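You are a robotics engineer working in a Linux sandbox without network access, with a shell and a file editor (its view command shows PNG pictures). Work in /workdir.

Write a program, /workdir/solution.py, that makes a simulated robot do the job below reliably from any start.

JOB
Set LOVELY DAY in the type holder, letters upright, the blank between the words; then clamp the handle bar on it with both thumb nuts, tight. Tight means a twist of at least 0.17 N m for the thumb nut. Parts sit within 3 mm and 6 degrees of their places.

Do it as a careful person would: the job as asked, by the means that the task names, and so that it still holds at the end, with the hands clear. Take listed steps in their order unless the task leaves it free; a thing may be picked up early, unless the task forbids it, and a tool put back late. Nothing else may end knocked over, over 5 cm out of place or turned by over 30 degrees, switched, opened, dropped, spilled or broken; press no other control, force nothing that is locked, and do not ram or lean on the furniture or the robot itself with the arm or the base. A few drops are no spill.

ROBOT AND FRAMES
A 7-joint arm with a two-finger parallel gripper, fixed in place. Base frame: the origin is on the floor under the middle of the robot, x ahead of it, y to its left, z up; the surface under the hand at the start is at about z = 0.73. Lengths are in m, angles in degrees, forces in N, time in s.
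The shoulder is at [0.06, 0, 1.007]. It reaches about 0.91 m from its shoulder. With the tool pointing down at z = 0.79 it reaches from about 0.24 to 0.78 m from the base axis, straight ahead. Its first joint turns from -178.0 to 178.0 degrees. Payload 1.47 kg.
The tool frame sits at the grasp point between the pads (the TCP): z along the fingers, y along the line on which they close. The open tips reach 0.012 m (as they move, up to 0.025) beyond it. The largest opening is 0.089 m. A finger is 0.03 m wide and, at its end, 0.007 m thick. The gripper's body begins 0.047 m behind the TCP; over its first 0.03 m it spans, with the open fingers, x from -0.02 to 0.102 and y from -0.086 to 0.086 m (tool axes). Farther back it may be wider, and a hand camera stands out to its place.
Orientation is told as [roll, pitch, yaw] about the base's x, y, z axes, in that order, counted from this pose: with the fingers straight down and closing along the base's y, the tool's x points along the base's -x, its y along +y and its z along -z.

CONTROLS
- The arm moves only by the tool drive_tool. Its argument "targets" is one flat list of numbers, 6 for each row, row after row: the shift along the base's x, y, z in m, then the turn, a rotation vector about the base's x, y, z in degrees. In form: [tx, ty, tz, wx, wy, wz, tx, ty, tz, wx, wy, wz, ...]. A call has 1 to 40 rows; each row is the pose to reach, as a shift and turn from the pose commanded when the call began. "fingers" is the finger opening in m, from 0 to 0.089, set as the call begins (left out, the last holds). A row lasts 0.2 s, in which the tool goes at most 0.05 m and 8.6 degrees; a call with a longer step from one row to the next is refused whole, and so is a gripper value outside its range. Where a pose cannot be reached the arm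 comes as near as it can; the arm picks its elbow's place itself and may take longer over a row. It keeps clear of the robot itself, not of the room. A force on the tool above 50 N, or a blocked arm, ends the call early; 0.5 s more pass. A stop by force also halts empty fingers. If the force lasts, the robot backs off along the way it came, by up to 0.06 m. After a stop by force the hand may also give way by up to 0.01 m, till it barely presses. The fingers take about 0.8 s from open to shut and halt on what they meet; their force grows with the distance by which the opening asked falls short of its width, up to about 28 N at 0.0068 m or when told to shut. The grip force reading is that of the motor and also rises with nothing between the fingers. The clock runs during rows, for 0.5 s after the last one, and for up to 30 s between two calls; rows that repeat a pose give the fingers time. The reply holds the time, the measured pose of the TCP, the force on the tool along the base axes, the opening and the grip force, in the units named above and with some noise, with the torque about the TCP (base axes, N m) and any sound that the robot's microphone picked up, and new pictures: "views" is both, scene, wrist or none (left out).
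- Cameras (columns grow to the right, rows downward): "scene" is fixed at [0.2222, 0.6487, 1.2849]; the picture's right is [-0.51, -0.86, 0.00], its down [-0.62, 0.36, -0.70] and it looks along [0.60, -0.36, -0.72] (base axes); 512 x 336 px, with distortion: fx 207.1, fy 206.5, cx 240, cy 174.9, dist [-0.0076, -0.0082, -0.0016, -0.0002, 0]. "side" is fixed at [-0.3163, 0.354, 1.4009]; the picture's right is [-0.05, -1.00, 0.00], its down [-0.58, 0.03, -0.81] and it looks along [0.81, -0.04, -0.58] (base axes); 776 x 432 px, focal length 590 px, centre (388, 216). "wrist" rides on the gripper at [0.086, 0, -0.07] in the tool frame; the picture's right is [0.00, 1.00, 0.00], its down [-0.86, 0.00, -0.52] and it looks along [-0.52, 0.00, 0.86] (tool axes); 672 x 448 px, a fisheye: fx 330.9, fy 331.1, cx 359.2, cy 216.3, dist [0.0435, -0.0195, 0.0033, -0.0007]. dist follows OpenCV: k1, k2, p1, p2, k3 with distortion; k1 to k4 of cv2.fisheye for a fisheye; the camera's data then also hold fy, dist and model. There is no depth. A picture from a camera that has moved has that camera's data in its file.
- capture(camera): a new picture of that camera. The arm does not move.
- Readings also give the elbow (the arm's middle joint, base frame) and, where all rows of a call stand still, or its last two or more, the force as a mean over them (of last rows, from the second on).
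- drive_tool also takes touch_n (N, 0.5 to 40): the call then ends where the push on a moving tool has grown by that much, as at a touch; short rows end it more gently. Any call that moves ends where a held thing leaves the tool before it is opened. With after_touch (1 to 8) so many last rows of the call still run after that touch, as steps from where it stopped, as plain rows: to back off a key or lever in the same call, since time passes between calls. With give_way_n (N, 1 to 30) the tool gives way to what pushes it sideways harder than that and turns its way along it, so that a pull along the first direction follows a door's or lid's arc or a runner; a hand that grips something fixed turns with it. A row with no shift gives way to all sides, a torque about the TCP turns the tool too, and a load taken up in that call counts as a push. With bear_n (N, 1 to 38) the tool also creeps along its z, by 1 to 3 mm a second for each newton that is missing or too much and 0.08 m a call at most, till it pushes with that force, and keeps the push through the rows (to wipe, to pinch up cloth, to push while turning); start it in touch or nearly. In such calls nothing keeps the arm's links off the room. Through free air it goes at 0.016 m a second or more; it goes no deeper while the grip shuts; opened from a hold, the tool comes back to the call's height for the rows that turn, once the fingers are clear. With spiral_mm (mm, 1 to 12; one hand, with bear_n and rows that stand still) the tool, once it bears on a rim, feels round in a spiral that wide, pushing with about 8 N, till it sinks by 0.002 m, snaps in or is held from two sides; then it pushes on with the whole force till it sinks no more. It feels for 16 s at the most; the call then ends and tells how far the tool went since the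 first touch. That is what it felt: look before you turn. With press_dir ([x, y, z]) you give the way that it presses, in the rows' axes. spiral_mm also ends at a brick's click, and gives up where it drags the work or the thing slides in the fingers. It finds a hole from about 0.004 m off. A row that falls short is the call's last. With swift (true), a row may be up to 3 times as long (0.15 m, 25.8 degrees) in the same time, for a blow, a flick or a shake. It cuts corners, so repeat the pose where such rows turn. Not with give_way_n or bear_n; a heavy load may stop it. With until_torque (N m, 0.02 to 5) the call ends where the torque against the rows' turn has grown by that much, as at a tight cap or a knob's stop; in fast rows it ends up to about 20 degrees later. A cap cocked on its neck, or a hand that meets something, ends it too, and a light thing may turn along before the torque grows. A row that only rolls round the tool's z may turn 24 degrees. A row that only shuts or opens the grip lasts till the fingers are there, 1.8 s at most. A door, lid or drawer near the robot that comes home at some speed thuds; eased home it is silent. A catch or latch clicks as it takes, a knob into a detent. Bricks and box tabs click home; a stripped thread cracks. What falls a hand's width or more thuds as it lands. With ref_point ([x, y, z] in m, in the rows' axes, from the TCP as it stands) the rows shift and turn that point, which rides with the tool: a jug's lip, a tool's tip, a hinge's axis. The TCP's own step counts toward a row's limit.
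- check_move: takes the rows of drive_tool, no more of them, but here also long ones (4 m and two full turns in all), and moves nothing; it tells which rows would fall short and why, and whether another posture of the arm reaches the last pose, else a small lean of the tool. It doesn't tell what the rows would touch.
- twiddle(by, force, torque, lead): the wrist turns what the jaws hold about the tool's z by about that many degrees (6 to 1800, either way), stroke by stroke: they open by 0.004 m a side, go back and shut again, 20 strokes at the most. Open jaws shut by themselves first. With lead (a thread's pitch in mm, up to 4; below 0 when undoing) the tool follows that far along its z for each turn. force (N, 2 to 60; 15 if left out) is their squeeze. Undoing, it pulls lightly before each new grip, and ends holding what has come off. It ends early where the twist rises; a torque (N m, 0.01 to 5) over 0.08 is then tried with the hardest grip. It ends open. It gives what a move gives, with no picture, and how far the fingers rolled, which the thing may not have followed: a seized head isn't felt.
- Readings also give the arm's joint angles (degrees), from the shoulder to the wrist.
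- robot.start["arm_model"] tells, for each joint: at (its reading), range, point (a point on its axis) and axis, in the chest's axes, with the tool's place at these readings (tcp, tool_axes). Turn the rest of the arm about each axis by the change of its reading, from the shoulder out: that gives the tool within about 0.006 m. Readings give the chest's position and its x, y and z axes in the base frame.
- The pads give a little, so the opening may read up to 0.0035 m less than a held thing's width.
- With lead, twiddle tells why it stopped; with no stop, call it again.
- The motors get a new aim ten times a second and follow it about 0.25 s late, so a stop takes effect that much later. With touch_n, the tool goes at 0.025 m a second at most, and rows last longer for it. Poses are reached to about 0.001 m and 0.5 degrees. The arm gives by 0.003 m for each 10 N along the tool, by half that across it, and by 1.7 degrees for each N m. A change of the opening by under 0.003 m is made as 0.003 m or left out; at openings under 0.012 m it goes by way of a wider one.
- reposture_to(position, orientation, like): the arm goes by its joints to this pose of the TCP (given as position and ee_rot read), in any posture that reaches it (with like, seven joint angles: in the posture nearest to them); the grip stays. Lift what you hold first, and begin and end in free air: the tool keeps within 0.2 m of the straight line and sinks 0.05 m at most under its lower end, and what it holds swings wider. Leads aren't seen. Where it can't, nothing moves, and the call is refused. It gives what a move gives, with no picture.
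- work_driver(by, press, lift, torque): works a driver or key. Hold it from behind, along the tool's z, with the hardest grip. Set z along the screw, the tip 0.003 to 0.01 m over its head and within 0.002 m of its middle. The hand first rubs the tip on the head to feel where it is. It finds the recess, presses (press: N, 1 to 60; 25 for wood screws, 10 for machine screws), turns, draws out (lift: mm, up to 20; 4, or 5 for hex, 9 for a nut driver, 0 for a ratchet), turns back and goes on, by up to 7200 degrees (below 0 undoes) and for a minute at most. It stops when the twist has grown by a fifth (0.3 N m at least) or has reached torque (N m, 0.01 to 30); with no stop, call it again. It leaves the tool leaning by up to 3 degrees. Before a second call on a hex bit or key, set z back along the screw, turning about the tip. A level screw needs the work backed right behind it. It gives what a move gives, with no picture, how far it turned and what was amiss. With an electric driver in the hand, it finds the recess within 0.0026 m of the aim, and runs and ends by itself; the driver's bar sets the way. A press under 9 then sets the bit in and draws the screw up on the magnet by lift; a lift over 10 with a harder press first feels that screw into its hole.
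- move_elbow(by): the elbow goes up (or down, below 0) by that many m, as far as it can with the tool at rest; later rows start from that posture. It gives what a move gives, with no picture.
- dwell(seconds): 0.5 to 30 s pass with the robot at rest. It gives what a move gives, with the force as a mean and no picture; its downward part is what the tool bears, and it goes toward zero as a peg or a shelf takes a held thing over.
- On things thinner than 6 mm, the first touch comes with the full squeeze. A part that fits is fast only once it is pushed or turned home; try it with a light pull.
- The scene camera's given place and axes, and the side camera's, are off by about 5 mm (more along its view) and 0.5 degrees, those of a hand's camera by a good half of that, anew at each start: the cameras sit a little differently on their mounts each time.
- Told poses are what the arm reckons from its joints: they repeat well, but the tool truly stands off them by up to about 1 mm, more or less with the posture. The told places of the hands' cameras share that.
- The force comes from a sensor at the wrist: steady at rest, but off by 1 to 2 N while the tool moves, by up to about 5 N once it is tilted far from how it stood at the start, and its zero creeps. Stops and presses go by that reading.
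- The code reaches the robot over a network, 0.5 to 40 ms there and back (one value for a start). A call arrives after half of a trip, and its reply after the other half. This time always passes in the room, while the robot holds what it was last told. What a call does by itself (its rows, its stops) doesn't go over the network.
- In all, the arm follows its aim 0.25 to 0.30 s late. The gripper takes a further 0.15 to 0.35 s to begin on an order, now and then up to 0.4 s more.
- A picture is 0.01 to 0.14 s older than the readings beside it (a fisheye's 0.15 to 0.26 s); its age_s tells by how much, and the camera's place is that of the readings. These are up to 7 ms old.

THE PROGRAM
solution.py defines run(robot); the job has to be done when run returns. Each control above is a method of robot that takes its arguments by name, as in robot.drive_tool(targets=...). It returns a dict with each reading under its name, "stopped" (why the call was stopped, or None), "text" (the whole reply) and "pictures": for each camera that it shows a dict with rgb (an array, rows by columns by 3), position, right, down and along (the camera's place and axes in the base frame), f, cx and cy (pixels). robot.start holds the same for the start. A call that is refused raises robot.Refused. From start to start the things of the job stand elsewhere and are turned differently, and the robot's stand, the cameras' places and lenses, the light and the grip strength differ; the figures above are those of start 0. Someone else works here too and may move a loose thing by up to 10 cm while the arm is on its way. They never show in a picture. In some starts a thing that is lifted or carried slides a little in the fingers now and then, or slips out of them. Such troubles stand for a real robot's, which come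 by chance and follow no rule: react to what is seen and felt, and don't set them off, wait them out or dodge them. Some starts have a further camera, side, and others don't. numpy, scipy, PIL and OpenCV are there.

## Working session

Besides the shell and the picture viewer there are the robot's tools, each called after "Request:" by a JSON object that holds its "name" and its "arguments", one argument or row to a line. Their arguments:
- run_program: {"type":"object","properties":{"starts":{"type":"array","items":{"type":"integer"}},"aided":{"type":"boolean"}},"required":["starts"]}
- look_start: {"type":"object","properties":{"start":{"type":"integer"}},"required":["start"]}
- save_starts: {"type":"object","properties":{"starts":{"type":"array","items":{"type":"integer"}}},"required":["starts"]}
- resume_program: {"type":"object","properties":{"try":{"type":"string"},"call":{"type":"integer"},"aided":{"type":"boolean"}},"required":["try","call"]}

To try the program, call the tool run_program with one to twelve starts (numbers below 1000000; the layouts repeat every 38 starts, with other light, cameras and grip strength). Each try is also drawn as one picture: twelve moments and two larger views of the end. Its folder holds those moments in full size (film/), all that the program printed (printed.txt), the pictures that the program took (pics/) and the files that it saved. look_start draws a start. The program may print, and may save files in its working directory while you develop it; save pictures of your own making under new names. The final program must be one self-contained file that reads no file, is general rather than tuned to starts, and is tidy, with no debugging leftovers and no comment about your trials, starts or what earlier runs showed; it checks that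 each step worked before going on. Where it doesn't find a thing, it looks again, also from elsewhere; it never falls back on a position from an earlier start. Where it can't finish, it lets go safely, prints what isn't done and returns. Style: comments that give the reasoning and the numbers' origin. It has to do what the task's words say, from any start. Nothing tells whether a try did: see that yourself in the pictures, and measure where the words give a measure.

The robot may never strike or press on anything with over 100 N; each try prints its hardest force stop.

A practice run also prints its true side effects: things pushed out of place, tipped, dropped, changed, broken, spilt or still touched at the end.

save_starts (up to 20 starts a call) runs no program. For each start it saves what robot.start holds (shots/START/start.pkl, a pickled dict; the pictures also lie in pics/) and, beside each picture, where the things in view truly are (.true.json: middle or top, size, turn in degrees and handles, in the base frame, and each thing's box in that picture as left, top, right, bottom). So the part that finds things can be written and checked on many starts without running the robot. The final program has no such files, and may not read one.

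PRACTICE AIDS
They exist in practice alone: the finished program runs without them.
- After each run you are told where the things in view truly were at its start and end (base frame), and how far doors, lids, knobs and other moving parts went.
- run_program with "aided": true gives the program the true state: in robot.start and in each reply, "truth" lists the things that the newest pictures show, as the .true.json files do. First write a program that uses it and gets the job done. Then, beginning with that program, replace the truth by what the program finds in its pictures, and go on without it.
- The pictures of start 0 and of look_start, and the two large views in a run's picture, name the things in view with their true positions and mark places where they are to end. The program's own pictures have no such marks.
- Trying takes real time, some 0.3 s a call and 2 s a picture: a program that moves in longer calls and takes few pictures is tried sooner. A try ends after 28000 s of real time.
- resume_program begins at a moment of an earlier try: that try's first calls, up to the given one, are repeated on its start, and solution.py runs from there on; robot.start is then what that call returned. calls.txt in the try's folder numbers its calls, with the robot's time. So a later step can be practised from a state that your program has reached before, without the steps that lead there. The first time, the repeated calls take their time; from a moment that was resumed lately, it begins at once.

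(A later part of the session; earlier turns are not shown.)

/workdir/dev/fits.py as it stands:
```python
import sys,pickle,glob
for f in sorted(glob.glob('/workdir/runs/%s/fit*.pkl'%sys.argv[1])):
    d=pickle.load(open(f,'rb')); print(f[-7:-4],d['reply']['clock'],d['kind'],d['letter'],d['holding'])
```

Request:
{"name": "run_program", "arguments": {
  "starts": [127,128,129,134,135,137,139,143,144,147,149,159],
  "aided": true
}}

```text
start 127: the program ran to its end; ended at 846 s after 526 calls; force stops 0; side effects: none; picture: runs/042_start127/film.png
truly, at the start (base frame, m): type holder middle [0.553, 0.316, 0.756], turned -45.0 degrees; letter block middle [0.409, 0.233, 0.747], turned -16.0 degrees; letter block middle [0.277, 0.651, 0.747], turned -129.0 degrees; letter block middle [0.268, 0.392, 0.747], turned -77.0 degrees; blank block middle [0.194, 0.479, 0.745], turned -174.0 degrees; letter block middle [0.481, 0.162, 0.747], turned -157.0 degrees; letter block middle [0.489, 0.212, 0.747], turned 176.0 degrees; letter block middle [0.568, 0.126, 0.747], turned -120.0 degrees; letter block middle [0.32, 0.602, 0.74], turned -154.0 degrees; letter block middle [0.456, 0.324, 0.747], turned 9.0 degrees; letter block middle [0.244, 0.436, 0.747], turned 89.0 degrees; handle bar middle [0.552, 0.523, 0.757], turned -56.0 degrees; thumb nut middle [0.784, 0.289, 0.738], turned 120.0 degrees; thumb nut middle [0.514, 0.267, 0.738], turned 29.0 degrees; nut block middle [0.709, 0.161, 0.741], turned -45.0 degrees
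truly, at the end (base frame, m): type holder middle [0.553, 0.316, 0.756], turned -46.0 degrees; letter block middle [0.602, 0.266, 0.748], turned -46.0 degrees; letter block middle [0.56, 0.309, 0.748], turned -46.0 degrees; letter block middle [0.532, 0.337, 0.748], turned -46.0 degrees; blank block middle [0.573, 0.294, 0.749], turned -45.0 degrees; letter block middle [0.546, 0.323, 0.748], turned -46.0 degrees; letter block middle [0.588, 0.28, 0.748], turned -46.0 degrees; letter block middle [0.504, 0.366, 0.748], turned -45.0 degrees; letter block middle [0.615, 0.252, 0.748], turned -45.0 degrees; letter block middle [0.518, 0.352, 0.748], turned -46.0 degrees; letter block middle [0.49, 0.38, 0.748], turned -45.0 degrees; handle bar middle [0.554, 0.316, 0.792], turned -46.0 degrees; thumb nut middle [0.635, 0.231, 0.781], turned 90.0 degrees; thumb nut middle [0.47, 0.4, 0.781], turned 107.0 degrees; type rest middle [0.373, 0.497, 0.739], turned -45.0 degrees; nut block middle [0.709, 0.161, 0.741], turned -45.0 degrees
truly, parts that move: light switch rocker turns from -7 (shut) to 7 (open) degrees: 7 at the start, 7 to 7 on the way, 7 at the end
Done: the type is set and clamped.

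start 128: the program ran to its end; ended at 1299 s after 591 calls; force stops 0; side effects: none; picture: runs/042_start128/film.png
truly, at the start (base frame, m): type holder middle [0.622, 0.233, 0.756], turned -51.0 degrees; letter block middle [0.444, 0.186, 0.747], turned -21.0 degrees; letter block middle [0.387, 0.229, 0.747], turned -113.0 degrees; letter block middle [0.377, 0.549, 0.747], turned -45.0 degrees; blank block middle [0.483, 0.219, 0.745], turned -95.0 degrees; letter block middle [0.497, 0.471, 0.738], turned 81.0 degrees; letter block middle [0.312, 0.446, 0.747], turned 14.0 degrees; letter block middle [0.414, 0.604, 0.747], turned 63.0 degrees; letter block middle [0.739, 0.205, 0.747], turned -143.0 degrees; letter block middle [0.606, 0.133, 0.747], turned 158.0 degrees; letter block middle [0.656, 0.438, 0.747], turned 68.0 degrees; handle bar middle [0.539, 0.475, 0.757], turned 129.0 degrees; thumb nut middle [0.469, 0.11, 0.738], turned 149.0 degrees; thumb nut middle [0.769, -0.014, 0.738], turned 110.0 degrees
truly, at the end (base frame, m): type holder middle [0.621, 0.233, 0.756], turned -51.0 degrees; letter block middle [0.665, 0.179, 0.748], turned -51.0 degrees; letter block middle [0.678, 0.163, 0.748], turned -51.0 degrees; letter block middle [0.602, 0.256, 0.748], turned -51.0 degrees; blank block middle [0.64, 0.21, 0.749], turned -51.0 degrees; letter block middle [0.565, 0.303, 0.748], turned -51.0 degrees; letter block middle [0.653, 0.194, 0.748], turned -50.0 degrees; letter block middle [0.577, 0.288, 0.748], turned -51.0 degrees; letter block middle [0.628, 0.225, 0.748], turned -51.0 degrees; letter block middle [0.59, 0.272, 0.748], turned -51.0 degrees; letter block middle [0.615, 0.24, 0.748], turned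 -51.0 degrees; handle bar middle [0.622, 0.233, 0.792], turned 129.0 degrees; thumb nut middle [0.47, 0.109, 0.738], turned 115.0 degrees; thumb nut middle [0.547, 0.325, 0.787], turned -75.0 degrees; tall trunk card middle [-0.089, 0.643, 0.843], turned -45.0 degrees; short trunk card middle [-0.139, 0.593, 0.823], turned -45.0 degrees
truly, parts that move: light switch rocker turns from -7 (shut) to 7 (open) degrees: 7 at the start, 7 to 7 on the way, 7 at the end
Looking again: the thumb nut is not in the fingers.
Looking again: not all the parts are in sight.
Looking again: not all the parts are in sight.
Looking again: not all the parts are in sight.
Looking again: not all the parts are in sight.
Looking again: not all the parts are in sight.
Not done: starting the thumb nuts, tightening them.

start 129: the program ran to its end; ended at 829 s after 514 calls; force stops 0; side effects: none; picture: runs/042_start129/film.png
truly, at the start (base frame, m): type holder middle [0.509, 0.248, 0.756], turned -45.0 degrees; letter block middle [0.205, 0.374, 0.747], turned 179.0 degrees; letter block middle [0.241, 0.413, 0.747], turned 170.0 degrees; letter block middle [0.396, 0.175, 0.747], turned 60.0 degrees; blank block middle [0.483, 0.442, 0.74], turned -136.0 degrees; letter block middle [0.274, 0.333, 0.747], turned -99.0 degrees; letter block middle [0.471, 0.412, 0.747], turned 178.0 degrees; letter block middle [0.578, 0.465, 0.747], turned -111.0 degrees; letter block middle [0.272, 0.587, 0.747], turned -9.0 degrees; letter block middle [0.694, 0.333, 0.747], turned -175.0 degrees; letter block middle [0.517, 0.353, 0.747], turned 96.0 degrees; handle bar middle [0.649, 0.3, 0.757], turned -47.0 degrees; thumb nut middle [0.53, 0.146, 0.738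], turned 28.0 degrees; thumb nut middle [0.59, 0.063, 0.738], turned 84.0 degrees; type rest middle [0.339, 0.475, 0.739], turned -49.0 degrees
truly, at the end (base frame, m): type holder middle [0.509, 0.247, 0.756], turned -45.0 degrees; letter block middle [0.559, 0.197, 0.748], turned -45.0 degrees; letter block middle [0.517, 0.24, 0.748], turned -45.0 degrees; letter block middle [0.488, 0.268, 0.748], turned -46.0 degrees; blank block middle [0.531, 0.225, 0.749], turned -45.0 degrees; letter block middle [0.502, 0.254, 0.748], turned -45.0 degrees; letter block middle [0.544, 0.211, 0.748], turned -45.0 degrees; letter block middle [0.461, 0.297, 0.748], turned -46.0 degrees; letter block middle [0.572, 0.183, 0.748], turned -46.0 degrees; letter block middle [0.474, 0.282, 0.748], turned -46.0 degrees; letter block middle [0.446, 0.311, 0.748], turned -45.0 degrees; handle bar middle [0.51, 0.247, 0.792], turned -45.0 degrees; thumb nut middle [0.592, 0.163, 0.781], turned -14.0 degrees; thumb nut middle [0.426, 0.331, 0.781], turned 167.0 degrees; type rest middle [0.339, 0.475, 0.739], turned -49.0 degrees; nut block middle [0.674, 0.126, 0.741], turned -45.0 degrees
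truly, parts that move: light switch rocker turns from -7 (shut) to 7 (open) degrees: 7 at the start, 7 to 7 on the way, 7 at the end
Done: the type is set and clamped.

start 134: the program ran to its end; ended at 1308 s after 766 calls; force stops 0; side effects: none; picture: runs/042_start134/film.png
truly, at the start (base frame, m): type holder middle [0.439, -0.14, 0.756], turned -97.0 degrees; letter block middle [0.311, -0.003, 0.747], turned 64.0 degrees; letter block middle [0.638, -0.016, 0.747], turned 124.0 degrees; letter block middle [0.337, 0.201, 0.747], turned -17.0 degrees; blank block middle [0.599, -0.102, 0.745], turned -23.0 degrees; letter block middle [0.296, -0.046, 0.747], turned 160.0 degrees; letter block middle [0.368, 0.018, 0.747], turned 30.0 degrees; letter block middle [0.636, 0.138, 0.747], turned 158.0 degrees; letter block middle [0.539, 0.266, 0.747], turned 174.0 degrees; letter block middle [0.366, -0.075, 0.747], turned 164.0 degrees; letter block middle [0.6, 0.075, 0.738], turned -8.0 degrees; handle bar middle [0.548, -0.104, 0.757], turned -89.0 degrees; thumb nut middle [0.309, -0.174, 0.738], turned 60.0 degrees; thumb nut middle [0.467, -0.387, 0.75], turned -37.0 degrees; type rest middle [0.465, 0.138, 0.739], turned -90.0 degrees; nut block middle [0.478, -0.381, 0.741], turned -114.0 degrees
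truly, at the end (base frame, m): 
truly, parts that move: light switch rocker turns from -7 (shut) to 7 (open) degrees: 7 at the start, 7 to 7 on the way, 7 at the end
Looking again: the letter block is not in the fingers.
Looking again: the thumb nut is not in the fingers.
Looking again: not all the parts are in sight.
Looking again: not all the parts are in sight.
Looking again: not all the parts are in sight.
Looking again: not all the parts are in sight.
Not done: starting the thumb nuts, tightening them.

start 135: the program ran to its end; ended at 784 s after 499 calls; force stops 0; side effects: none; picture: runs/042_start135/film.png
truly, at the start (base frame, m): type holder middle [0.41, 0.318, 0.756], turned 1.0 degrees; letter block middle [0.149, 0.591, 0.74], turned 44.0 degrees; letter block middle [0.222, 0.393, 0.747], turned 34.0 degrees; letter block middle [0.3, 0.692, 0.747], turned -149.0 degrees; blank block middle [0.461, 0.511, 0.745], turned 36.0 degrees; letter block middle [0.199, 0.649, 0.747], turned 129.0 degrees; letter block middle [0.376, 0.484, 0.747], turned 48.0 degrees; letter block middle [0.439, 0.63, 0.747], turned -31.0 degrees; letter block middle [0.511, 0.524, 0.747], turned 25.0 degrees; letter block middle [0.149, 0.648, 0.747], turned 37.0 degrees; letter block middle [0.139, 0.475, 0.747], turned 168.0 degrees; handle bar middle [0.579, 0.385, 0.757], turned 136.0 degrees; thumb nut middle [0.565, 0.177, 0.738], turned -170.0 degrees; thumb nut middle [0.648, 0.182, 0.738], turned 18.0 degrees; nut block middle [0.583, 0.136, 0.741], turned -43.0 degrees
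truly, at the end (base frame, m): type holder middle [0.41, 0.317, 0.756], turned 0.0 degrees; letter block middle [0.48, 0.318, 0.748], turned 1.0 degrees; letter block middle [0.42, 0.317, 0.748], turned 0.0 degrees; letter block middle [0.38, 0.317, 0.748], turned 0.0 degrees; blank block middle [0.44, 0.317, 0.749], turned -180.0 degrees; letter block middle [0.32, 0.317, 0.748], turned 0.0 degrees; letter block middle [0.46, 0.318, 0.748], turned 1.0 degrees; letter block middle [0.34, 0.317, 0.748], turned 0.0 degrees; letter block middle [0.5, 0.318, 0.748], turned 0.0 degrees; letter block middle [0.36, 0.317, 0.748], turned 0.0 degrees; letter block middle [0.4, 0.317, 0.748], turned 0.0 degrees; handle bar middle [0.409, 0.318, 0.792], turned -180.0 degrees; thumb nut middle [0.292, 0.316, 0.781], turned -118.0 degrees; thumb nut middle [0.528, 0.318, 0.781], turned -141.0 degrees; type rest middle [0.267, 0.532, 0.739], turned -45.0 degrees; nut block middle [0.583, 0.136, 0.741], turned -43.0 degrees
Done: the type is set and clamped.

start 137: the program ran to its end; ended at 769 s after 474 calls; force stops 0; side effects: none; picture: runs/042_start137/film.png
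truly, at the start (base frame, m): type holder middle [0.589, 0.219, 0.756], turned -44.0 degrees; letter block middle [0.466, 0.226, 0.747], turned 13.0 degrees; letter block middle [0.665, 0.303, 0.747], turned -107.0 degrees; letter block middle [0.244, 0.39, 0.747], turned 116.0 degrees; blank block middle [0.266, 0.425, 0.745], turned -179.0 degrees; letter block middle [0.513, 0.521, 0.747], turned 68.0 degrees; letter block middle [0.639, 0.266, 0.747], turned -54.0 degrees; letter block middle [0.623, 0.337, 0.747], turned -118.0 degrees; letter block middle [0.441, 0.159, 0.747], turned -140.0 degrees; letter block middle [0.336, 0.529, 0.747], turned 62.0 degrees; letter block middle [0.709, 0.267, 0.747], turned 16.0 degrees; handle bar middle [0.655, 0.4, 0.757], turned -50.0 degrees; thumb nut middle [0.484, 0.175, 0.738], turned -158.0 degrees; thumb nut middle [0.702, 0.204, 0.738], turned 142.0 degrees; nut block middle [0.744, 0.055, 0.741], turned -45.0 degrees
truly, at the end (base frame, m): type holder middle [0.588, 0.217, 0.756], turned -44.0 degrees; letter block middle [0.639, 0.169, 0.748], turned -44.0 degrees; letter block middle [0.653, 0.155, 0.748], turned -44.0 degrees; letter block middle [0.567, 0.238, 0.748], turned -44.0 degrees; blank block middle [0.61, 0.197, 0.749], turned -43.0 degrees; letter block middle [0.524, 0.28, 0.748], turned -44.0 degrees; letter block middle [0.624, 0.183, 0.748], turned -44.0 degrees; letter block middle [0.538, 0.266, 0.748], turned -45.0 degrees; letter block middle [0.596, 0.21, 0.748], turned -44.0 degrees; letter block middle [0.553, 0.252, 0.748], turned -44.0 degrees; letter block middle [0.581, 0.224, 0.748], turned -44.0 degrees; handle bar middle [0.588, 0.218, 0.792], turned 136.0 degrees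; thumb nut middle [0.673, 0.135, 0.781], turned 136.0 degrees; thumb nut middle [0.504, 0.299, 0.781], turned 76.0 degrees; type rest middle [0.408, 0.391, 0.739], turned -45.0 degrees; nut block middle [0.744, 0.055, 0.741], turned -45.0 degrees
truly, parts that move: light switch rocker turns from -7 (shut) to 7 (open) degrees: 7 at the start, 7 to 7 on the way, 7 at the end
Done: the type is set and clamped.

start 139: the program ran to its end; ended at 1084 s after 502 calls; force stops 0; side effects: none; picture: runs/042_start139/film.png
truly, at the start (base frame, m): type holder middle [0.403, 0.298, 0.756], turned 92.0 degrees; letter block middle [0.257, 0.359, 0.747], turned 9.0 degrees; letter block middle [0.215, 0.454, 0.747], turned 138.0 degrees; letter block middle [0.544, 0.502, 0.747], turned -110.0 degrees; blank block middle [0.206, 0.648, 0.745], turned -45.0 degrees; letter block middle [0.132, 0.54, 0.747], turned -13.0 degrees; letter block middle [0.13, 0.471, 0.747], turned -179.0 degrees; letter block middle [0.426, 0.545, 0.747], turned 128.0 degrees; letter block middle [0.244, 0.409, 0.74], turned -39.0 degrees; letter block middle [0.397, 0.521, 0.747], turned -59.0 degrees; letter block middle [0.312, 0.698, 0.747], turned 31.0 degrees; handle bar middle [0.517, 0.408, 0.757], turned -43.0 degrees; thumb nut middle [0.719, 0.21, 0.738], turned -173.0 degrees; thumb nut middle [0.458, 0.118, 0.75], turned 104.0 degrees; nut block middle [0.513, 0.132, 0.741], turned -64.0 degrees
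truly, at the end (base frame, m): type holder middle [0.402, 0.297, 0.756], turned 92.0 degrees; letter block middle [0.404, 0.227, 0.748], turned -88.0 degrees; letter block middle [0.405, 0.208, 0.748], turned -88.0 degrees; letter block middle [0.401, 0.327, 0.748], turned -88.0 degrees; blank block middle [0.403, 0.267, 0.749], turned 92.0 degrees; letter block middle [0.4, 0.387, 0.748], turned -88.0 degrees; letter block middle [0.403, 0.247, 0.748], turned -89.0 degrees; letter block middle [0.4, 0.367, 0.748], turned -89.0 degrees; letter block middle [0.402, 0.287, 0.748], turned -88.0 degrees; letter block middle [0.401, 0.347, 0.748], turned -89.0 degrees; letter block middle [0.402, 0.307, 0.748], turned -88.0 degrees; handle bar middle [0.402, 0.297, 0.792], turned 92.0 degrees; thumb nut middle [0.718, 0.21, 0.738], turned -178.0 degrees; thumb nut middle [0.458, 0.118, 0.75], turned 104.0 degrees; tall trunk card middle [-0.23, 0.784, 0.843], turned -45.0 degrees; type rest middle [0.281, 0.552, 0.739], turned -46.0 degrees
truly, parts that move: light switch rocker turns from -7 (shut) to 7 (open) degrees: 7 at the start, 7 to 7 on the way, 7 at the end
Looking again: the fingers met something beside the letter block.
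Looking again: the fingers met something beside the letter block.
Looking again: the thumb nut is not in the fingers.
Looking again: not all the parts are in sight.
Looking again: not all the parts are in sight.
Looking again: not all the parts are in sight.
Not done: starting the thumb nuts, tightening them.

start 143: the program ran to its end; ended at 911 s after 565 calls; force stops 0; side effects: none; picture: runs/042_start143/film.png
truly, at the start (base frame, m): type holder middle [0.299, 0.293, 0.756], turned 130.0 degrees; letter block middle [0.339, 0.655, 0.747], turned 132.0 degrees; letter block middle [0.444, 0.447, 0.747], turned -56.0 degrees; letter block middle [0.443, 0.318, 0.747], turned 95.0 degrees; blank block middle [0.174, 0.417, 0.745], turned -42.0 degrees; letter block middle [0.173, 0.517, 0.747], turned -117.0 degrees; letter block middle [0.393, 0.422, 0.747], turned 147.0 degrees; letter block middle [0.443, 0.153, 0.747], turned -36.0 degrees; letter block middle [0.259, 0.66, 0.747], turned 105.0 degrees; letter block middle [0.538, 0.426, 0.747], turned 127.0 degrees; letter block middle [0.371, 0.322, 0.747], turned -30.0 degrees; handle bar middle [0.593, 0.262, 0.757], turned -141.0 degrees; thumb nut middle [0.474, 0.234, 0.738], turned -114.0 degrees; thumb nut middle [0.518, 0.313, 0.738], turned -97.0 degrees; type rest middle [0.302, 0.497, 0.739], turned -45.0 degrees
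truly, at the end (base frame, m): type holder middle [0.298, 0.292, 0.756], turned 129.0 degrees; letter block middle [0.342, 0.238, 0.748], turned -51.0 degrees; letter block middle [0.304, 0.284, 0.748], turned -51.0 degrees; letter block middle [0.279, 0.315, 0.748], turned -51.0 degrees; blank block middle [0.317, 0.269, 0.749], turned 129.0 degrees; letter block middle [0.292, 0.3, 0.748], turned -50.0 degrees; letter block middle [0.33, 0.253, 0.748], turned -52.0 degrees; letter block middle [0.254, 0.346, 0.748], turned -51.0 degrees; letter block middle [0.355, 0.222, 0.748], turned -51.0 degrees; letter block middle [0.267, 0.331, 0.748], turned -51.0 degrees; letter block middle [0.242, 0.362, 0.748], turned -51.0 degrees; handle bar middle [0.298, 0.293, 0.792], turned -51.0 degrees; thumb nut middle [0.373, 0.201, 0.781], turned 23.0 degrees; thumb nut middle [0.224, 0.383, 0.781], turned -65.0 degrees; type rest middle [0.302, 0.497, 0.739], turned -45.0 degrees
Done: the type is set and clamped.

start 144: the program ran to its end; ended at 1214 s after 542 calls; force stops 0; side effects: none; picture: runs/042_start144/film.png
truly, at the start (base frame, m): type holder middle [0.584, 0.165, 0.756], turned -51.0 degrees; letter block middle [0.649, 0.374, 0.747], turned 66.0 degrees; letter block middle [0.545, 0.052, 0.747], turned 57.0 degrees; letter block middle [0.285, 0.458, 0.738], turned 130.0 degrees; blank block middle [0.415, 0.566, 0.745], turned -167.0 degrees; letter block middle [0.414, 0.189, 0.747], turned 26.0 degrees; letter block middle [0.543, 0.504, 0.747], turned 153.0 degrees; letter block middle [0.609, 0.438, 0.747], turned -148.0 degrees; letter block middle [0.245, 0.412, 0.747], turned 12.0 degrees; letter block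 middle [0.459, 0.533, 0.747], turned 164.0 degrees; letter block middle [0.582, 0.368, 0.747], turned 2.0 degrees; handle bar middle [0.64, 0.24, 0.757], turned -46.0 degrees; thumb nut middle [0.505, 0.112, 0.738], turned 24.0 degrees; thumb nut middle [0.777, 0.045, 0.738], turned -53.0 degrees; nut block middle [0.724, -0.003, 0.741], turned -15.0 degrees
truly, at the end (base frame, m): type holder middle [0.582, 0.165, 0.756], turned -51.0 degrees; letter block middle [0.626, 0.111, 0.748], turned -51.0 degrees; letter block middle [0.588, 0.158, 0.748], turned -51.0 degrees; letter block middle [0.563, 0.189, 0.748], turned -51.0 degrees; blank block middle [0.601, 0.141, 0.749], turned -51.0 degrees; letter block middle [0.576, 0.173, 0.748], turned -51.0 degrees; letter block middle [0.614, 0.126, 0.748], turned -51.0 degrees; letter block middle [0.538, 0.22, 0.748], turned -52.0 degrees; letter block middle [0.638, 0.095, 0.748], turned -52.0 degrees; letter block middle [0.551, 0.204, 0.748], turned -51.0 degrees; letter block middle [0.525, 0.235, 0.748], turned -51.0 degrees; handle bar middle [0.582, 0.165, 0.792], turned 129.0 degrees; thumb nut middle [0.568, 0.034, 0.738], turned 21.0 degrees; thumb nut middle [0.777, 0.045, 0.738], turned -53.0 degrees; tall trunk card middle [-0.089, 0.643, 0.843], turned -45.0 degrees; short trunk card middle [-0.139, 0.593, 0.823], turned -45.0 degrees
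truly, parts that move: light switch rocker turns from -7 (shut) to 7 (open) degrees: 7 at the start, 7 to 7 on the way, 7 at the end
Looking again: the thumb nut is not in the fingers.
Looking again: not all the parts are in sight.
Looking again: not all the parts are in sight.
Looking again: not all the parts are in sight.
Looking again: not all the parts are in sight.
Looking again: not all the parts are in sight.
Not done: starting the thumb nuts, tightening them.

start 147: the program ran to its end; ended at 801 s after 489 calls; force stops 0; side effects: none; picture: runs/042_start147/film.png
truly, at the start (base frame, m): type holder middle [0.518, 0.352, 0.756], turned -45.0 degrees; letter block middle [0.395, 0.306, 0.747], turned 20.0 degrees; letter block middle [0.373, 0.353, 0.747], turned 36.0 degrees; letter block middle [0.199, 0.582, 0.747], turned -99.0 degrees; blank block middle [0.289, 0.681, 0.745], turned 125.0 degrees; letter block middle [0.41, 0.451, 0.747], turned -50.0 degrees; letter block middle [0.55, 0.552, 0.747], turned -66.0 degrees; letter block middle [0.537, 0.241, 0.747], turned -104.0 degrees; letter block middle [0.245, 0.398, 0.747], turned 170.0 degrees; letter block middle [0.277, 0.366, 0.747], turned 60.0 degrees; letter block middle [0.401, 0.393, 0.747], turned -47.0 degrees; handle bar middle [0.607, 0.434, 0.757], turned -45.0 degrees; thumb nut middle [0.561, 0.201, 0.738], turned 153.0 degrees; thumb nut middle [0.631, 0.505, 0.738], turned -44.0 degrees; type rest middle [0.338, 0.532, 0.739], turned -45.0 degrees; nut block middle [0.674, 0.196, 0.741], turned -45.0 degrees
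truly, at the end (base frame, m): type holder middle [0.517, 0.35, 0.756], turned -46.0 degrees; letter block middle [0.565, 0.3, 0.748], turned -46.0 degrees; letter block middle [0.579, 0.285, 0.748], turned -45.0 degrees; letter block middle [0.495, 0.371, 0.748], turned -46.0 degrees; blank block middle [0.537, 0.328, 0.749], turned 134.0 degrees; letter block middle [0.454, 0.414, 0.748], turned -47.0 degrees; letter block middle [0.551, 0.314, 0.748], turned -46.0 degrees; letter block middle [0.467, 0.4, 0.748], turned -46.0 degrees; letter block middle [0.523, 0.343, 0.748], turned -46.0 degrees; letter block middle [0.481, 0.386, 0.748], turned -46.0 degrees; letter block middle [0.509, 0.357, 0.748], turned -46.0 degrees; handle bar middle [0.517, 0.35, 0.792], turned -46.0 degrees; thumb nut middle [0.434, 0.435, 0.781], turned 115.0 degrees; thumb nut middle [0.599, 0.265, 0.781], turned -104.0 degrees; type rest middle [0.338, 0.532, 0.739], turned -45.0 degrees; nut block middle [0.674, 0.196, 0.741], turned -45.0 degrees
truly, parts that move: light switch rocker turns from -7 (shut) to 7 (open) degrees: 7 at the start, 7 to 7 on the way, 7 at the end
Done: the type is set and clamped.

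start 149: the program ran to its end; ended at 1127 s after 645 calls; force stops 0; side effects: none; picture: runs/042_start149/film.png
truly, at the start (base frame, m): type holder middle [0.523, 0.27, 0.756], turned 30.0 degrees; letter block middle [0.315, 0.496, 0.74], turned 88.0 degrees; letter block middle [0.522, 0.564, 0.747], turned -29.0 degrees; letter block middle [0.593, 0.146, 0.747], turned -128.0 degrees; blank block middle [0.46, 0.576, 0.745], turned 169.0 degrees; letter block middle [0.568, 0.453, 0.747], turned 42.0 degrees; letter block middle [0.342, 0.569, 0.747], turned 56.0 degrees; letter block middle [0.761, 0.378, 0.747], turned 88.0 degrees; letter block middle [0.37, 0.294, 0.747], turned 125.0 degrees; letter block middle [0.3, 0.594, 0.747], turned 70.0 degrees; letter block middle [0.638, 0.227, 0.747], turned -121.0 degrees; handle bar middle [0.705, 0.332, 0.757], turned -47.0 degrees; thumb nut middle [0.71, 0.242, 0.738], turned -49.0 degrees; thumb nut middle [0.681, 0.465, 0.738], turned -65.0 degrees; nut block middle [0.744, 0.126, 0.741], turned -45.0 degrees
truly, at the end (base frame, m): type holder middle [0.522, 0.269, 0.756], turned 29.0 degrees; letter block middle [0.461, 0.235, 0.748], turned -151.0 degrees; letter block middle [0.443, 0.226, 0.748], turned -151.0 degrees; letter block middle [0.549, 0.284, 0.748], turned -151.0 degrees; blank block middle [0.496, 0.255, 0.749], turned -151.0 degrees; letter block middle [0.531, 0.274, 0.748], turned -151.0 degrees; letter block middle [0.478, 0.245, 0.748], turned -151.0 degrees; letter block middle [0.584, 0.303, 0.748], turned -152.0 degrees; letter block middle [0.514, 0.265, 0.748], turned -151.0 degrees; letter block middle [0.567, 0.293, 0.748], turned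 -151.0 degrees; letter block middle [0.601, 0.312, 0.748], turned -151.0 degrees; handle bar middle [0.523, 0.269, 0.792], turned -151.0 degrees; thumb nut middle [0.626, 0.326, 0.781], turned -140.0 degrees; thumb nut middle [0.419, 0.213, 0.781], turned 121.0 degrees; type rest middle [0.415, 0.429, 0.739], turned -37.0 degrees; nut block middle [0.744, 0.126, 0.741], turned -45.0 degrees
truly, parts that move: light switch rocker turns from -7 (shut) to 7 (open) degrees: 7 at the start, 7 to 7 on the way, 7 at the end
Looking again: the blank block is not in the fingers.
Looking again: the handle bar is not in the fingers.
Looking again: the held thing left the tool.
Done: the type is set and clamped.

start 159: the program ran to its end; ended at 1148 s after 663 calls; force stops 0; side effects: none; picture: runs/042_start159/film.png
truly, at the start (base frame, m): type holder middle [0.386, -0.116, 0.756], turned -42.0 degrees; letter block middle [0.297, 0.206, 0.74], turned 89.0 degrees; letter block middle [0.366, 0.032, 0.747], turned -78.0 degrees; letter block middle [0.34, 0.299, 0.747], turned -158.0 degrees; blank block middle [0.322, 0.043, 0.745], turned -116.0 degrees; letter block middle [0.314, 0.14, 0.747], turned -78.0 degrees; letter block middle [0.35, 0.202, 0.738], turned 159.0 degrees; letter block middle [0.644, 0.199, 0.747], turned 120.0 degrees; letter block middle [0.64, 0.123, 0.747], turned -135.0 degrees; letter block middle [0.585, 0.046, 0.747], turned -171.0 degrees; letter block middle [0.388, 0.329, 0.747], turned 160.0 degrees; handle bar middle [0.63, -0.165, 0.757], turned 95.0 degrees; thumb nut middle [0.373, -0.392, 0.738], turned 166.0 degrees; thumb nut middle [0.344, -0.262, 0.738], turned -102.0 degrees; nut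 block middle [0.465, -0.337, 0.741], turned -90.0 degrees; light switch rocker middle [0.686, -0.55, 1.143], turned to 7.0 degrees (shut -7.0, open 7.0)
truly, at the end (base frame, m): type holder middle [0.386, -0.115, 0.756], turned -43.0 degrees; letter block middle [0.437, -0.162, 0.748], turned -43.0 degrees; letter block middle [0.393, -0.122, 0.748], turned -43.0 degrees; letter block middle [0.364, -0.095, 0.748], turned -43.0 degrees; blank block middle [0.408, -0.136, 0.749], turned 137.0 degrees; letter block middle [0.379, -0.108, 0.748], turned -43.0 degrees; letter block middle [0.423, -0.149, 0.748], turned -43.0 degrees; letter block middle [0.335, -0.068, 0.748], turned -43.0 degrees; letter block middle [0.452, -0.176, 0.748], turned -43.0 degrees; letter block middle [0.35, -0.081, 0.748], turned -43.0 degrees; letter block middle [0.32, -0.054, 0.748], turned -43.0 degrees; handle bar middle [0.387, -0.115, 0.792], turned -43.0 degrees; thumb nut middle [0.3, -0.035, 0.781], turned -80.0 degrees; thumb nut middle [0.473, -0.195, 0.781], turned 128.0 degrees; type rest middle [0.465, 0.138, 0.739], turned -90.0 degrees; nut block middle [0.465, -0.337, 0.741], turned -90.0 degrees
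truly, parts that move: light switch rocker turns from -7 (shut) to 7 (open) degrees: 7 at the start, 7 to 7 on the way, 7 at the end
Looking again: the held thing left the tool.
Looking again: the held thing left the tool.
Done: the type is set and clamped.
```

```bash
cd /workdir; for s in 128 134 139 144; do echo == $s; grep -B4 -A2 "LET GO.*thumb nut is not" runs/042_start$s/trace.txt | cut -c1-170; done; echo; grep -B3 "LET GO.*fingers met" runs/042_start139/trace.txt | cut -c1-170; grep -h "REFUSED\|NOWAY\|SOUND" runs/042*/trace.txt | cut -c1-60 | awk '{print $2,$3,$4,$5}' | grep -v "^REF" | sort | uniq -c
```

```text
== 128
  516    refit nut m 0.72 d [ 0.4 -0.7  0.0] r [0.0 0.0 0.0] ERR [ 0.4 -0.3  0.0] yaw 0 tilt 0/0
  516 PICK nut [468.6 109.5 738.5] tilt 0 grip [ 0.0  0.0 22.5] w 24
  522    refit nut m 0.68 d [0.6 0.9 0.0] r [0.0 0.0 0.0] ERR [0.2 0.4 0.5] yaw 0 tilt 0/0
  527    lower short 0.1 xy [-0.2 -0.3] tilt 0 [0.1 0.1 0.5] 
  530 LET GO 0.0 stopped in row 8: the held thing left the tool; the commanded pose is now the measured one | the thumb nut is not in the fingers
  577 SURVEY 15 holder rest block bar V Y L A ? E O D nut nut
  648 SURVEY 30 holder rest block bar V Y L ? ? ? E D ? nut nut
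== 134
  607    refit nut m 0.62 d [-0.4 -1.4  0.0] r [0.0 0.0 0.0] ERR [-0.2 -0.5  0.0] yaw 0 tilt 0/0
  607 PICK nut [ 307.9 -174.2  738.5] tilt 0 grip [-0.0 -0.0 22.5] w 24
  615    refit nut m 0.63 d [0.3 0.2 0.0] r [0.0 0.0 0.0] ERR [-0.7  0.0  0.5] yaw 0 tilt 0/0
  620    lower short -0.4 xy [-0.5 -0.3] tilt 0 [-0.1  0.4  0.4] 
  623 LET GO 0.0 stopped in row 6: the held thing left the tool; the commanded pose is now the measured one | the thumb nut is not in the fingers
  671 SURVEY 15 holder rest block bar L A O V ? ? ? ? ? nut nut~
  712    REFUSED [-48.8 -42.6  -0.8 163.8  17.6  51.6 -69.1] [-45.8 -46.3  -0.9 165.5  17.2  53.7 -68.8] it found no way there; nothing moved
== 139
  599    refit bar m 0.51 d [0.0 0.0 0.0] r [0.0 0.0 0.0] ERR [-0.1  0.4  0.3] yaw -0 tilt 0/0
  599 PICK nut [718.4 209.5 738.5] tilt 0 grip [ 0.0 -0.0 22.5] w 24
  604    refit nut m 0.64 d [0.6 0.3 0.0] r [0.0 0.0 0.0] ERR [ 0.0 -0.2  0.5] yaw 0 tilt 0/0
  608    lower short 0.3 xy [-0.2 -0.4] tilt 0 [ 0.5 -1.2 -0.1] 
  611 LET GO 0.0 stopped in row 6: the held thing left the tool; the commanded pose is now the measured one | the thumb nut is not in the fingers
  663 SURVEY 15 holder rest block bar L Y V D A O E L ? nut nut
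  738 SURVEY 30 holder rest block bar L O ? Y A V D E L nut nut
== 144
  419    refit bar m 0.51 d [-0.6  0.2  0.0] r [0.0 0.0 0.0] ERR [-1.4 -0.1  0.3] yaw -0 tilt 0/0
  419 PICK nut [504.9 111.6 738.5] tilt 0 grip [ 0.0  0.0 22.5] w 24
  425    refit nut m 0.64 d [-0.8  0.3  0.0] r [0.0 0.0 0.0] ERR [-0.9 -0.1  0.5] yaw 0 tilt 0/0
  430    lower short 0.0 xy [-0.5 -0.1] tilt 0 [-0.2 -0.5  0.6] 
  431 LET GO 0.0 None | the thumb nut is not in the fingers
  483 SURVEY 15 holder rest block bar ? O ? A D ? ? Y ? nut nut
  560 SURVEY 30 holder rest block bar ? O Y D A L V Y ? nut nut

  143 PICK O [425.7 544.2 746.7] tilt 0 grip [ 6.0  0.0 30.8] w 20
  148    refit O m 0.98 d [0.1 0.4 0.0] r [ 0.0  0.0 -0.1] ERR [-0.2 -0.4 -0.3] yaw 0 tilt 0/0
  151    lower short 3.2 xy [0.2 0.7] tilt 0 [-0.2 -0.1  4.1] 
  151 LET GO 0.0279 None | the fingers met something beside the letter block
--
  202 PICK O [425.6 544.2 746.7] tilt 0 grip [ 6.0 -0.0 30.8] w 20
  238    refit O m 0.98 d [0.1 0.5 0.0] r [ 0.0  0.0 -0.1] ERR [-0.4 -0.2 -0.3] yaw 0 tilt 0/0
  240    lower short 3.0 xy [0.3 0.8] tilt 0 [ 0.1 -0.2  3.9] 
  240 LET GO 0.036 None | the fingers met something beside the letter block
      1 NOWAY [-48.9 -43.1 -4.0
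      1 NOWAY [-49.0 -43.2 -4.1
      3 NOWAY [-49.8 -43.0 -3.3
      1 NOWAY [-49.8 -43.5 -3.4
      1 NOWAY [-49.9 -42.9 -3.1
      1 NOWAY [-49.9 -43.6 -3.4
      1 NOWAY [-50.0 -42.9 -3.1
      1 NOWAY [-50.6 -43.4 -3.0
      1 NOWAY [-51.1 -40.3 -2.8
      1 NOWAY [-51.1 -42.6 -2.2
      1 SOUND heard: thud 
```

```bash
cd /workdir && export OMP_NUM_THREADS=1 OPENBLAS_NUM_THREADS=1 && sed -n '/ 671 SURVEY/,$p' runs/042_start134/trace.txt | head -14 | cut -c1-130; grep -h "REFUSED" runs/042*/trace.txt | wc -l;  grep -c "REFUSED" runs/042*/trace.txt | tr '\n' ' '; sed -n '1,/ 240 LET GO/p' runs/042_start139/trace.txt | grep "PICK\|PARK\|SURVEY\|lower" | cut -c1-120; grep -A2 "PICK O" runs/042_start139/trace.txt | tail -3 | cut -c1-120; python3 dev/fits.py 042_start139 | awk '$2>140 && $2<152'
```

```text
  671 SURVEY 15 holder rest block bar L A O V ? ? ? ? ? nut nut~
  712    REFUSED [-48.8 -42.6  -0.8 163.8  17.6  51.6 -69.1] [-45.8 -46.3  -0.9 165.5  17.2  53.7 -68.8] it found no way there; no
  712    REFUSED [-51.1 -38.5  -1.6 161.7  17.1  49.5 -69.1] [-45.8 -46.3  -0.9 165.5  17.2  53.7 -68.8] it found no way there; no
  712    REFUSED [-55.0 -30.1  -4.0 157.6  16.5  45.2 -69.6] [-45.8 -46.3  -0.9 165.5  17.2  53.7 -68.8] it found no way there; no
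  712    REFUSED [-55.0 -30.1  -4.0 157.6  16.5  45.2 -69.6] [-36.7 -62.5   2.2 173.5  17.9  62.2 -68.0] it found no way there; no
  714    REFUSED [-50.2 -40.7  -2.7 159.3  15.1  53.7 -67.0] [-47.8 -44.2  -2.1 161.6  15.6  55.1 -67.3] it found no way there; no
  714    REFUSED [-50.2 -40.7  -2.7 159.3  15.1  53.7 -67.0] [-45.5 -47.7  -1.5 163.9  16.0  56.6 -67.5] it found no way there; no
  714    REFUSED [-54.3 -32.9  -5.1 154.3  14.1  51.0 -67.1] [-45.5 -47.7  -1.5 163.9  16.0  56.6 -67.5] it found no way there; no
  714    REFUSED [-54.3 -32.9  -5.1 154.3  14.1  51.0 -67.1] [-36.7 -62.5   2.2 173.5  17.9  62.2 -68.0] it found no way there; no
  716    REFUSED [-49.9 -42.9  -3.1 154.5  13.3  60.6 -64.6] [-48.0 -46.2  -2.0 157.7  14.4  60.9 -65.4] it found no way there; no
  716    REFUSED [-49.9 -42.9  -3.1 154.5  13.3  60.6 -64.6] [-46.1 -49.4  -1.0 160.8  15.4  61.1 -66.2] it found no way there; no
  716    REFUSED [-55.5 -36.3  -4.1 148.2  12.9  60.1 -64.5] [-46.1 -49.4  -1.0 160.8  15.4  61.1 -66.2] it found no way there; no
  716    REFUSED [-55.5 -36.3  -4.1 148.2  12.9  60.1 -64.5] [-36.7 -62.5   2.2 173.5  17.9  62.2 -68.0] it found no way there; no
  716    NOWAY [-49.9 -42.9  -3.1 154.5  13.3  60.6 -64.6] ((np.float64(-36.654808354051866), np.float64(-62.52745201671489), np.f
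144
runs/042_start127/trace.txt:0 runs/042_start128/trace.txt:0 runs/042_start129/trace.txt:0 runs/042_start134/trace.txt:144 runs/042_start135/trace.txt:0 runs/042_start137/trace.txt:0 runs/042_start139/trace.txt:0 runs/042_start143/trace.txt:0 runs/042_start144/trace.txt:0 runs/042_start147/trace.txt:0 runs/042_start149/trace.txt:0 runs/042_start159/trace.txt:0    53 SURVEY 15 holder rest block bar O L L Y D V A E nut nut _ ?~
   53 PICK ? [244.2 409.1 739.9] tilt 36 grip [-2.6 -0.0 31.6] w 16
   92    lower short -0.2 xy [-0.1  0.2] tilt 36 [-0.2 -0.6  0.6] 
   95 PARK [ 28.3 614.2 746.8]
  105    lower short 2.0 xy [0.3 0.3] tilt 56 [-0.3 -0.5  0.9] stopped in row 2: the force on the tool 
  119 PICK L [131.8 539.5 746.7] tilt 0 grip [-0.0  0.0 30.8] w 20
  126    lower short -0.5 xy [ 0.5 -0.3] tilt 0 [-0.1 -0.3  0.5] 
  135    lower short 17.7 xy [-0.0  0.8] tilt 0 [ 0.3 -0.2  0.2] stopped in row 2: the force on the tool 
  143 PICK O [425.7 544.2 746.7] tilt 0 grip [ 6.0  0.0 30.8] w 20
  151    lower short 3.2 xy [0.2 0.7] tilt 0 [-0.2 -0.1  4.1] 
  202 SURVEY 15 holder rest block bar L O Y D L V Y A E nut nut _
  202 PICK O [425.6 544.2 746.7] tilt 0 grip [ 6.0 -0.0 30.8] w 20
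  240    lower short 3.0 xy [0.3 0.8] tilt 0 [ 0.1 -0.2  3.9] 
  293 PICK O [425.6 544.3 746.7] tilt 0 grip [ 6.0  0.0 30.8] w 20
  328    refit O m 0.98 d [0.1 0.3 0.0] r [ 0.0  0.0 -0.1] ERR [-0.3 -0.4 -0.3] yaw -0 tilt 0/0
  331    lower short -0.7 xy [-0.2 -0.4] tilt 0 [ 0.6 -0.4  0.6] 
006 143.3 letter block L None
007 148.1 letter block O None
```

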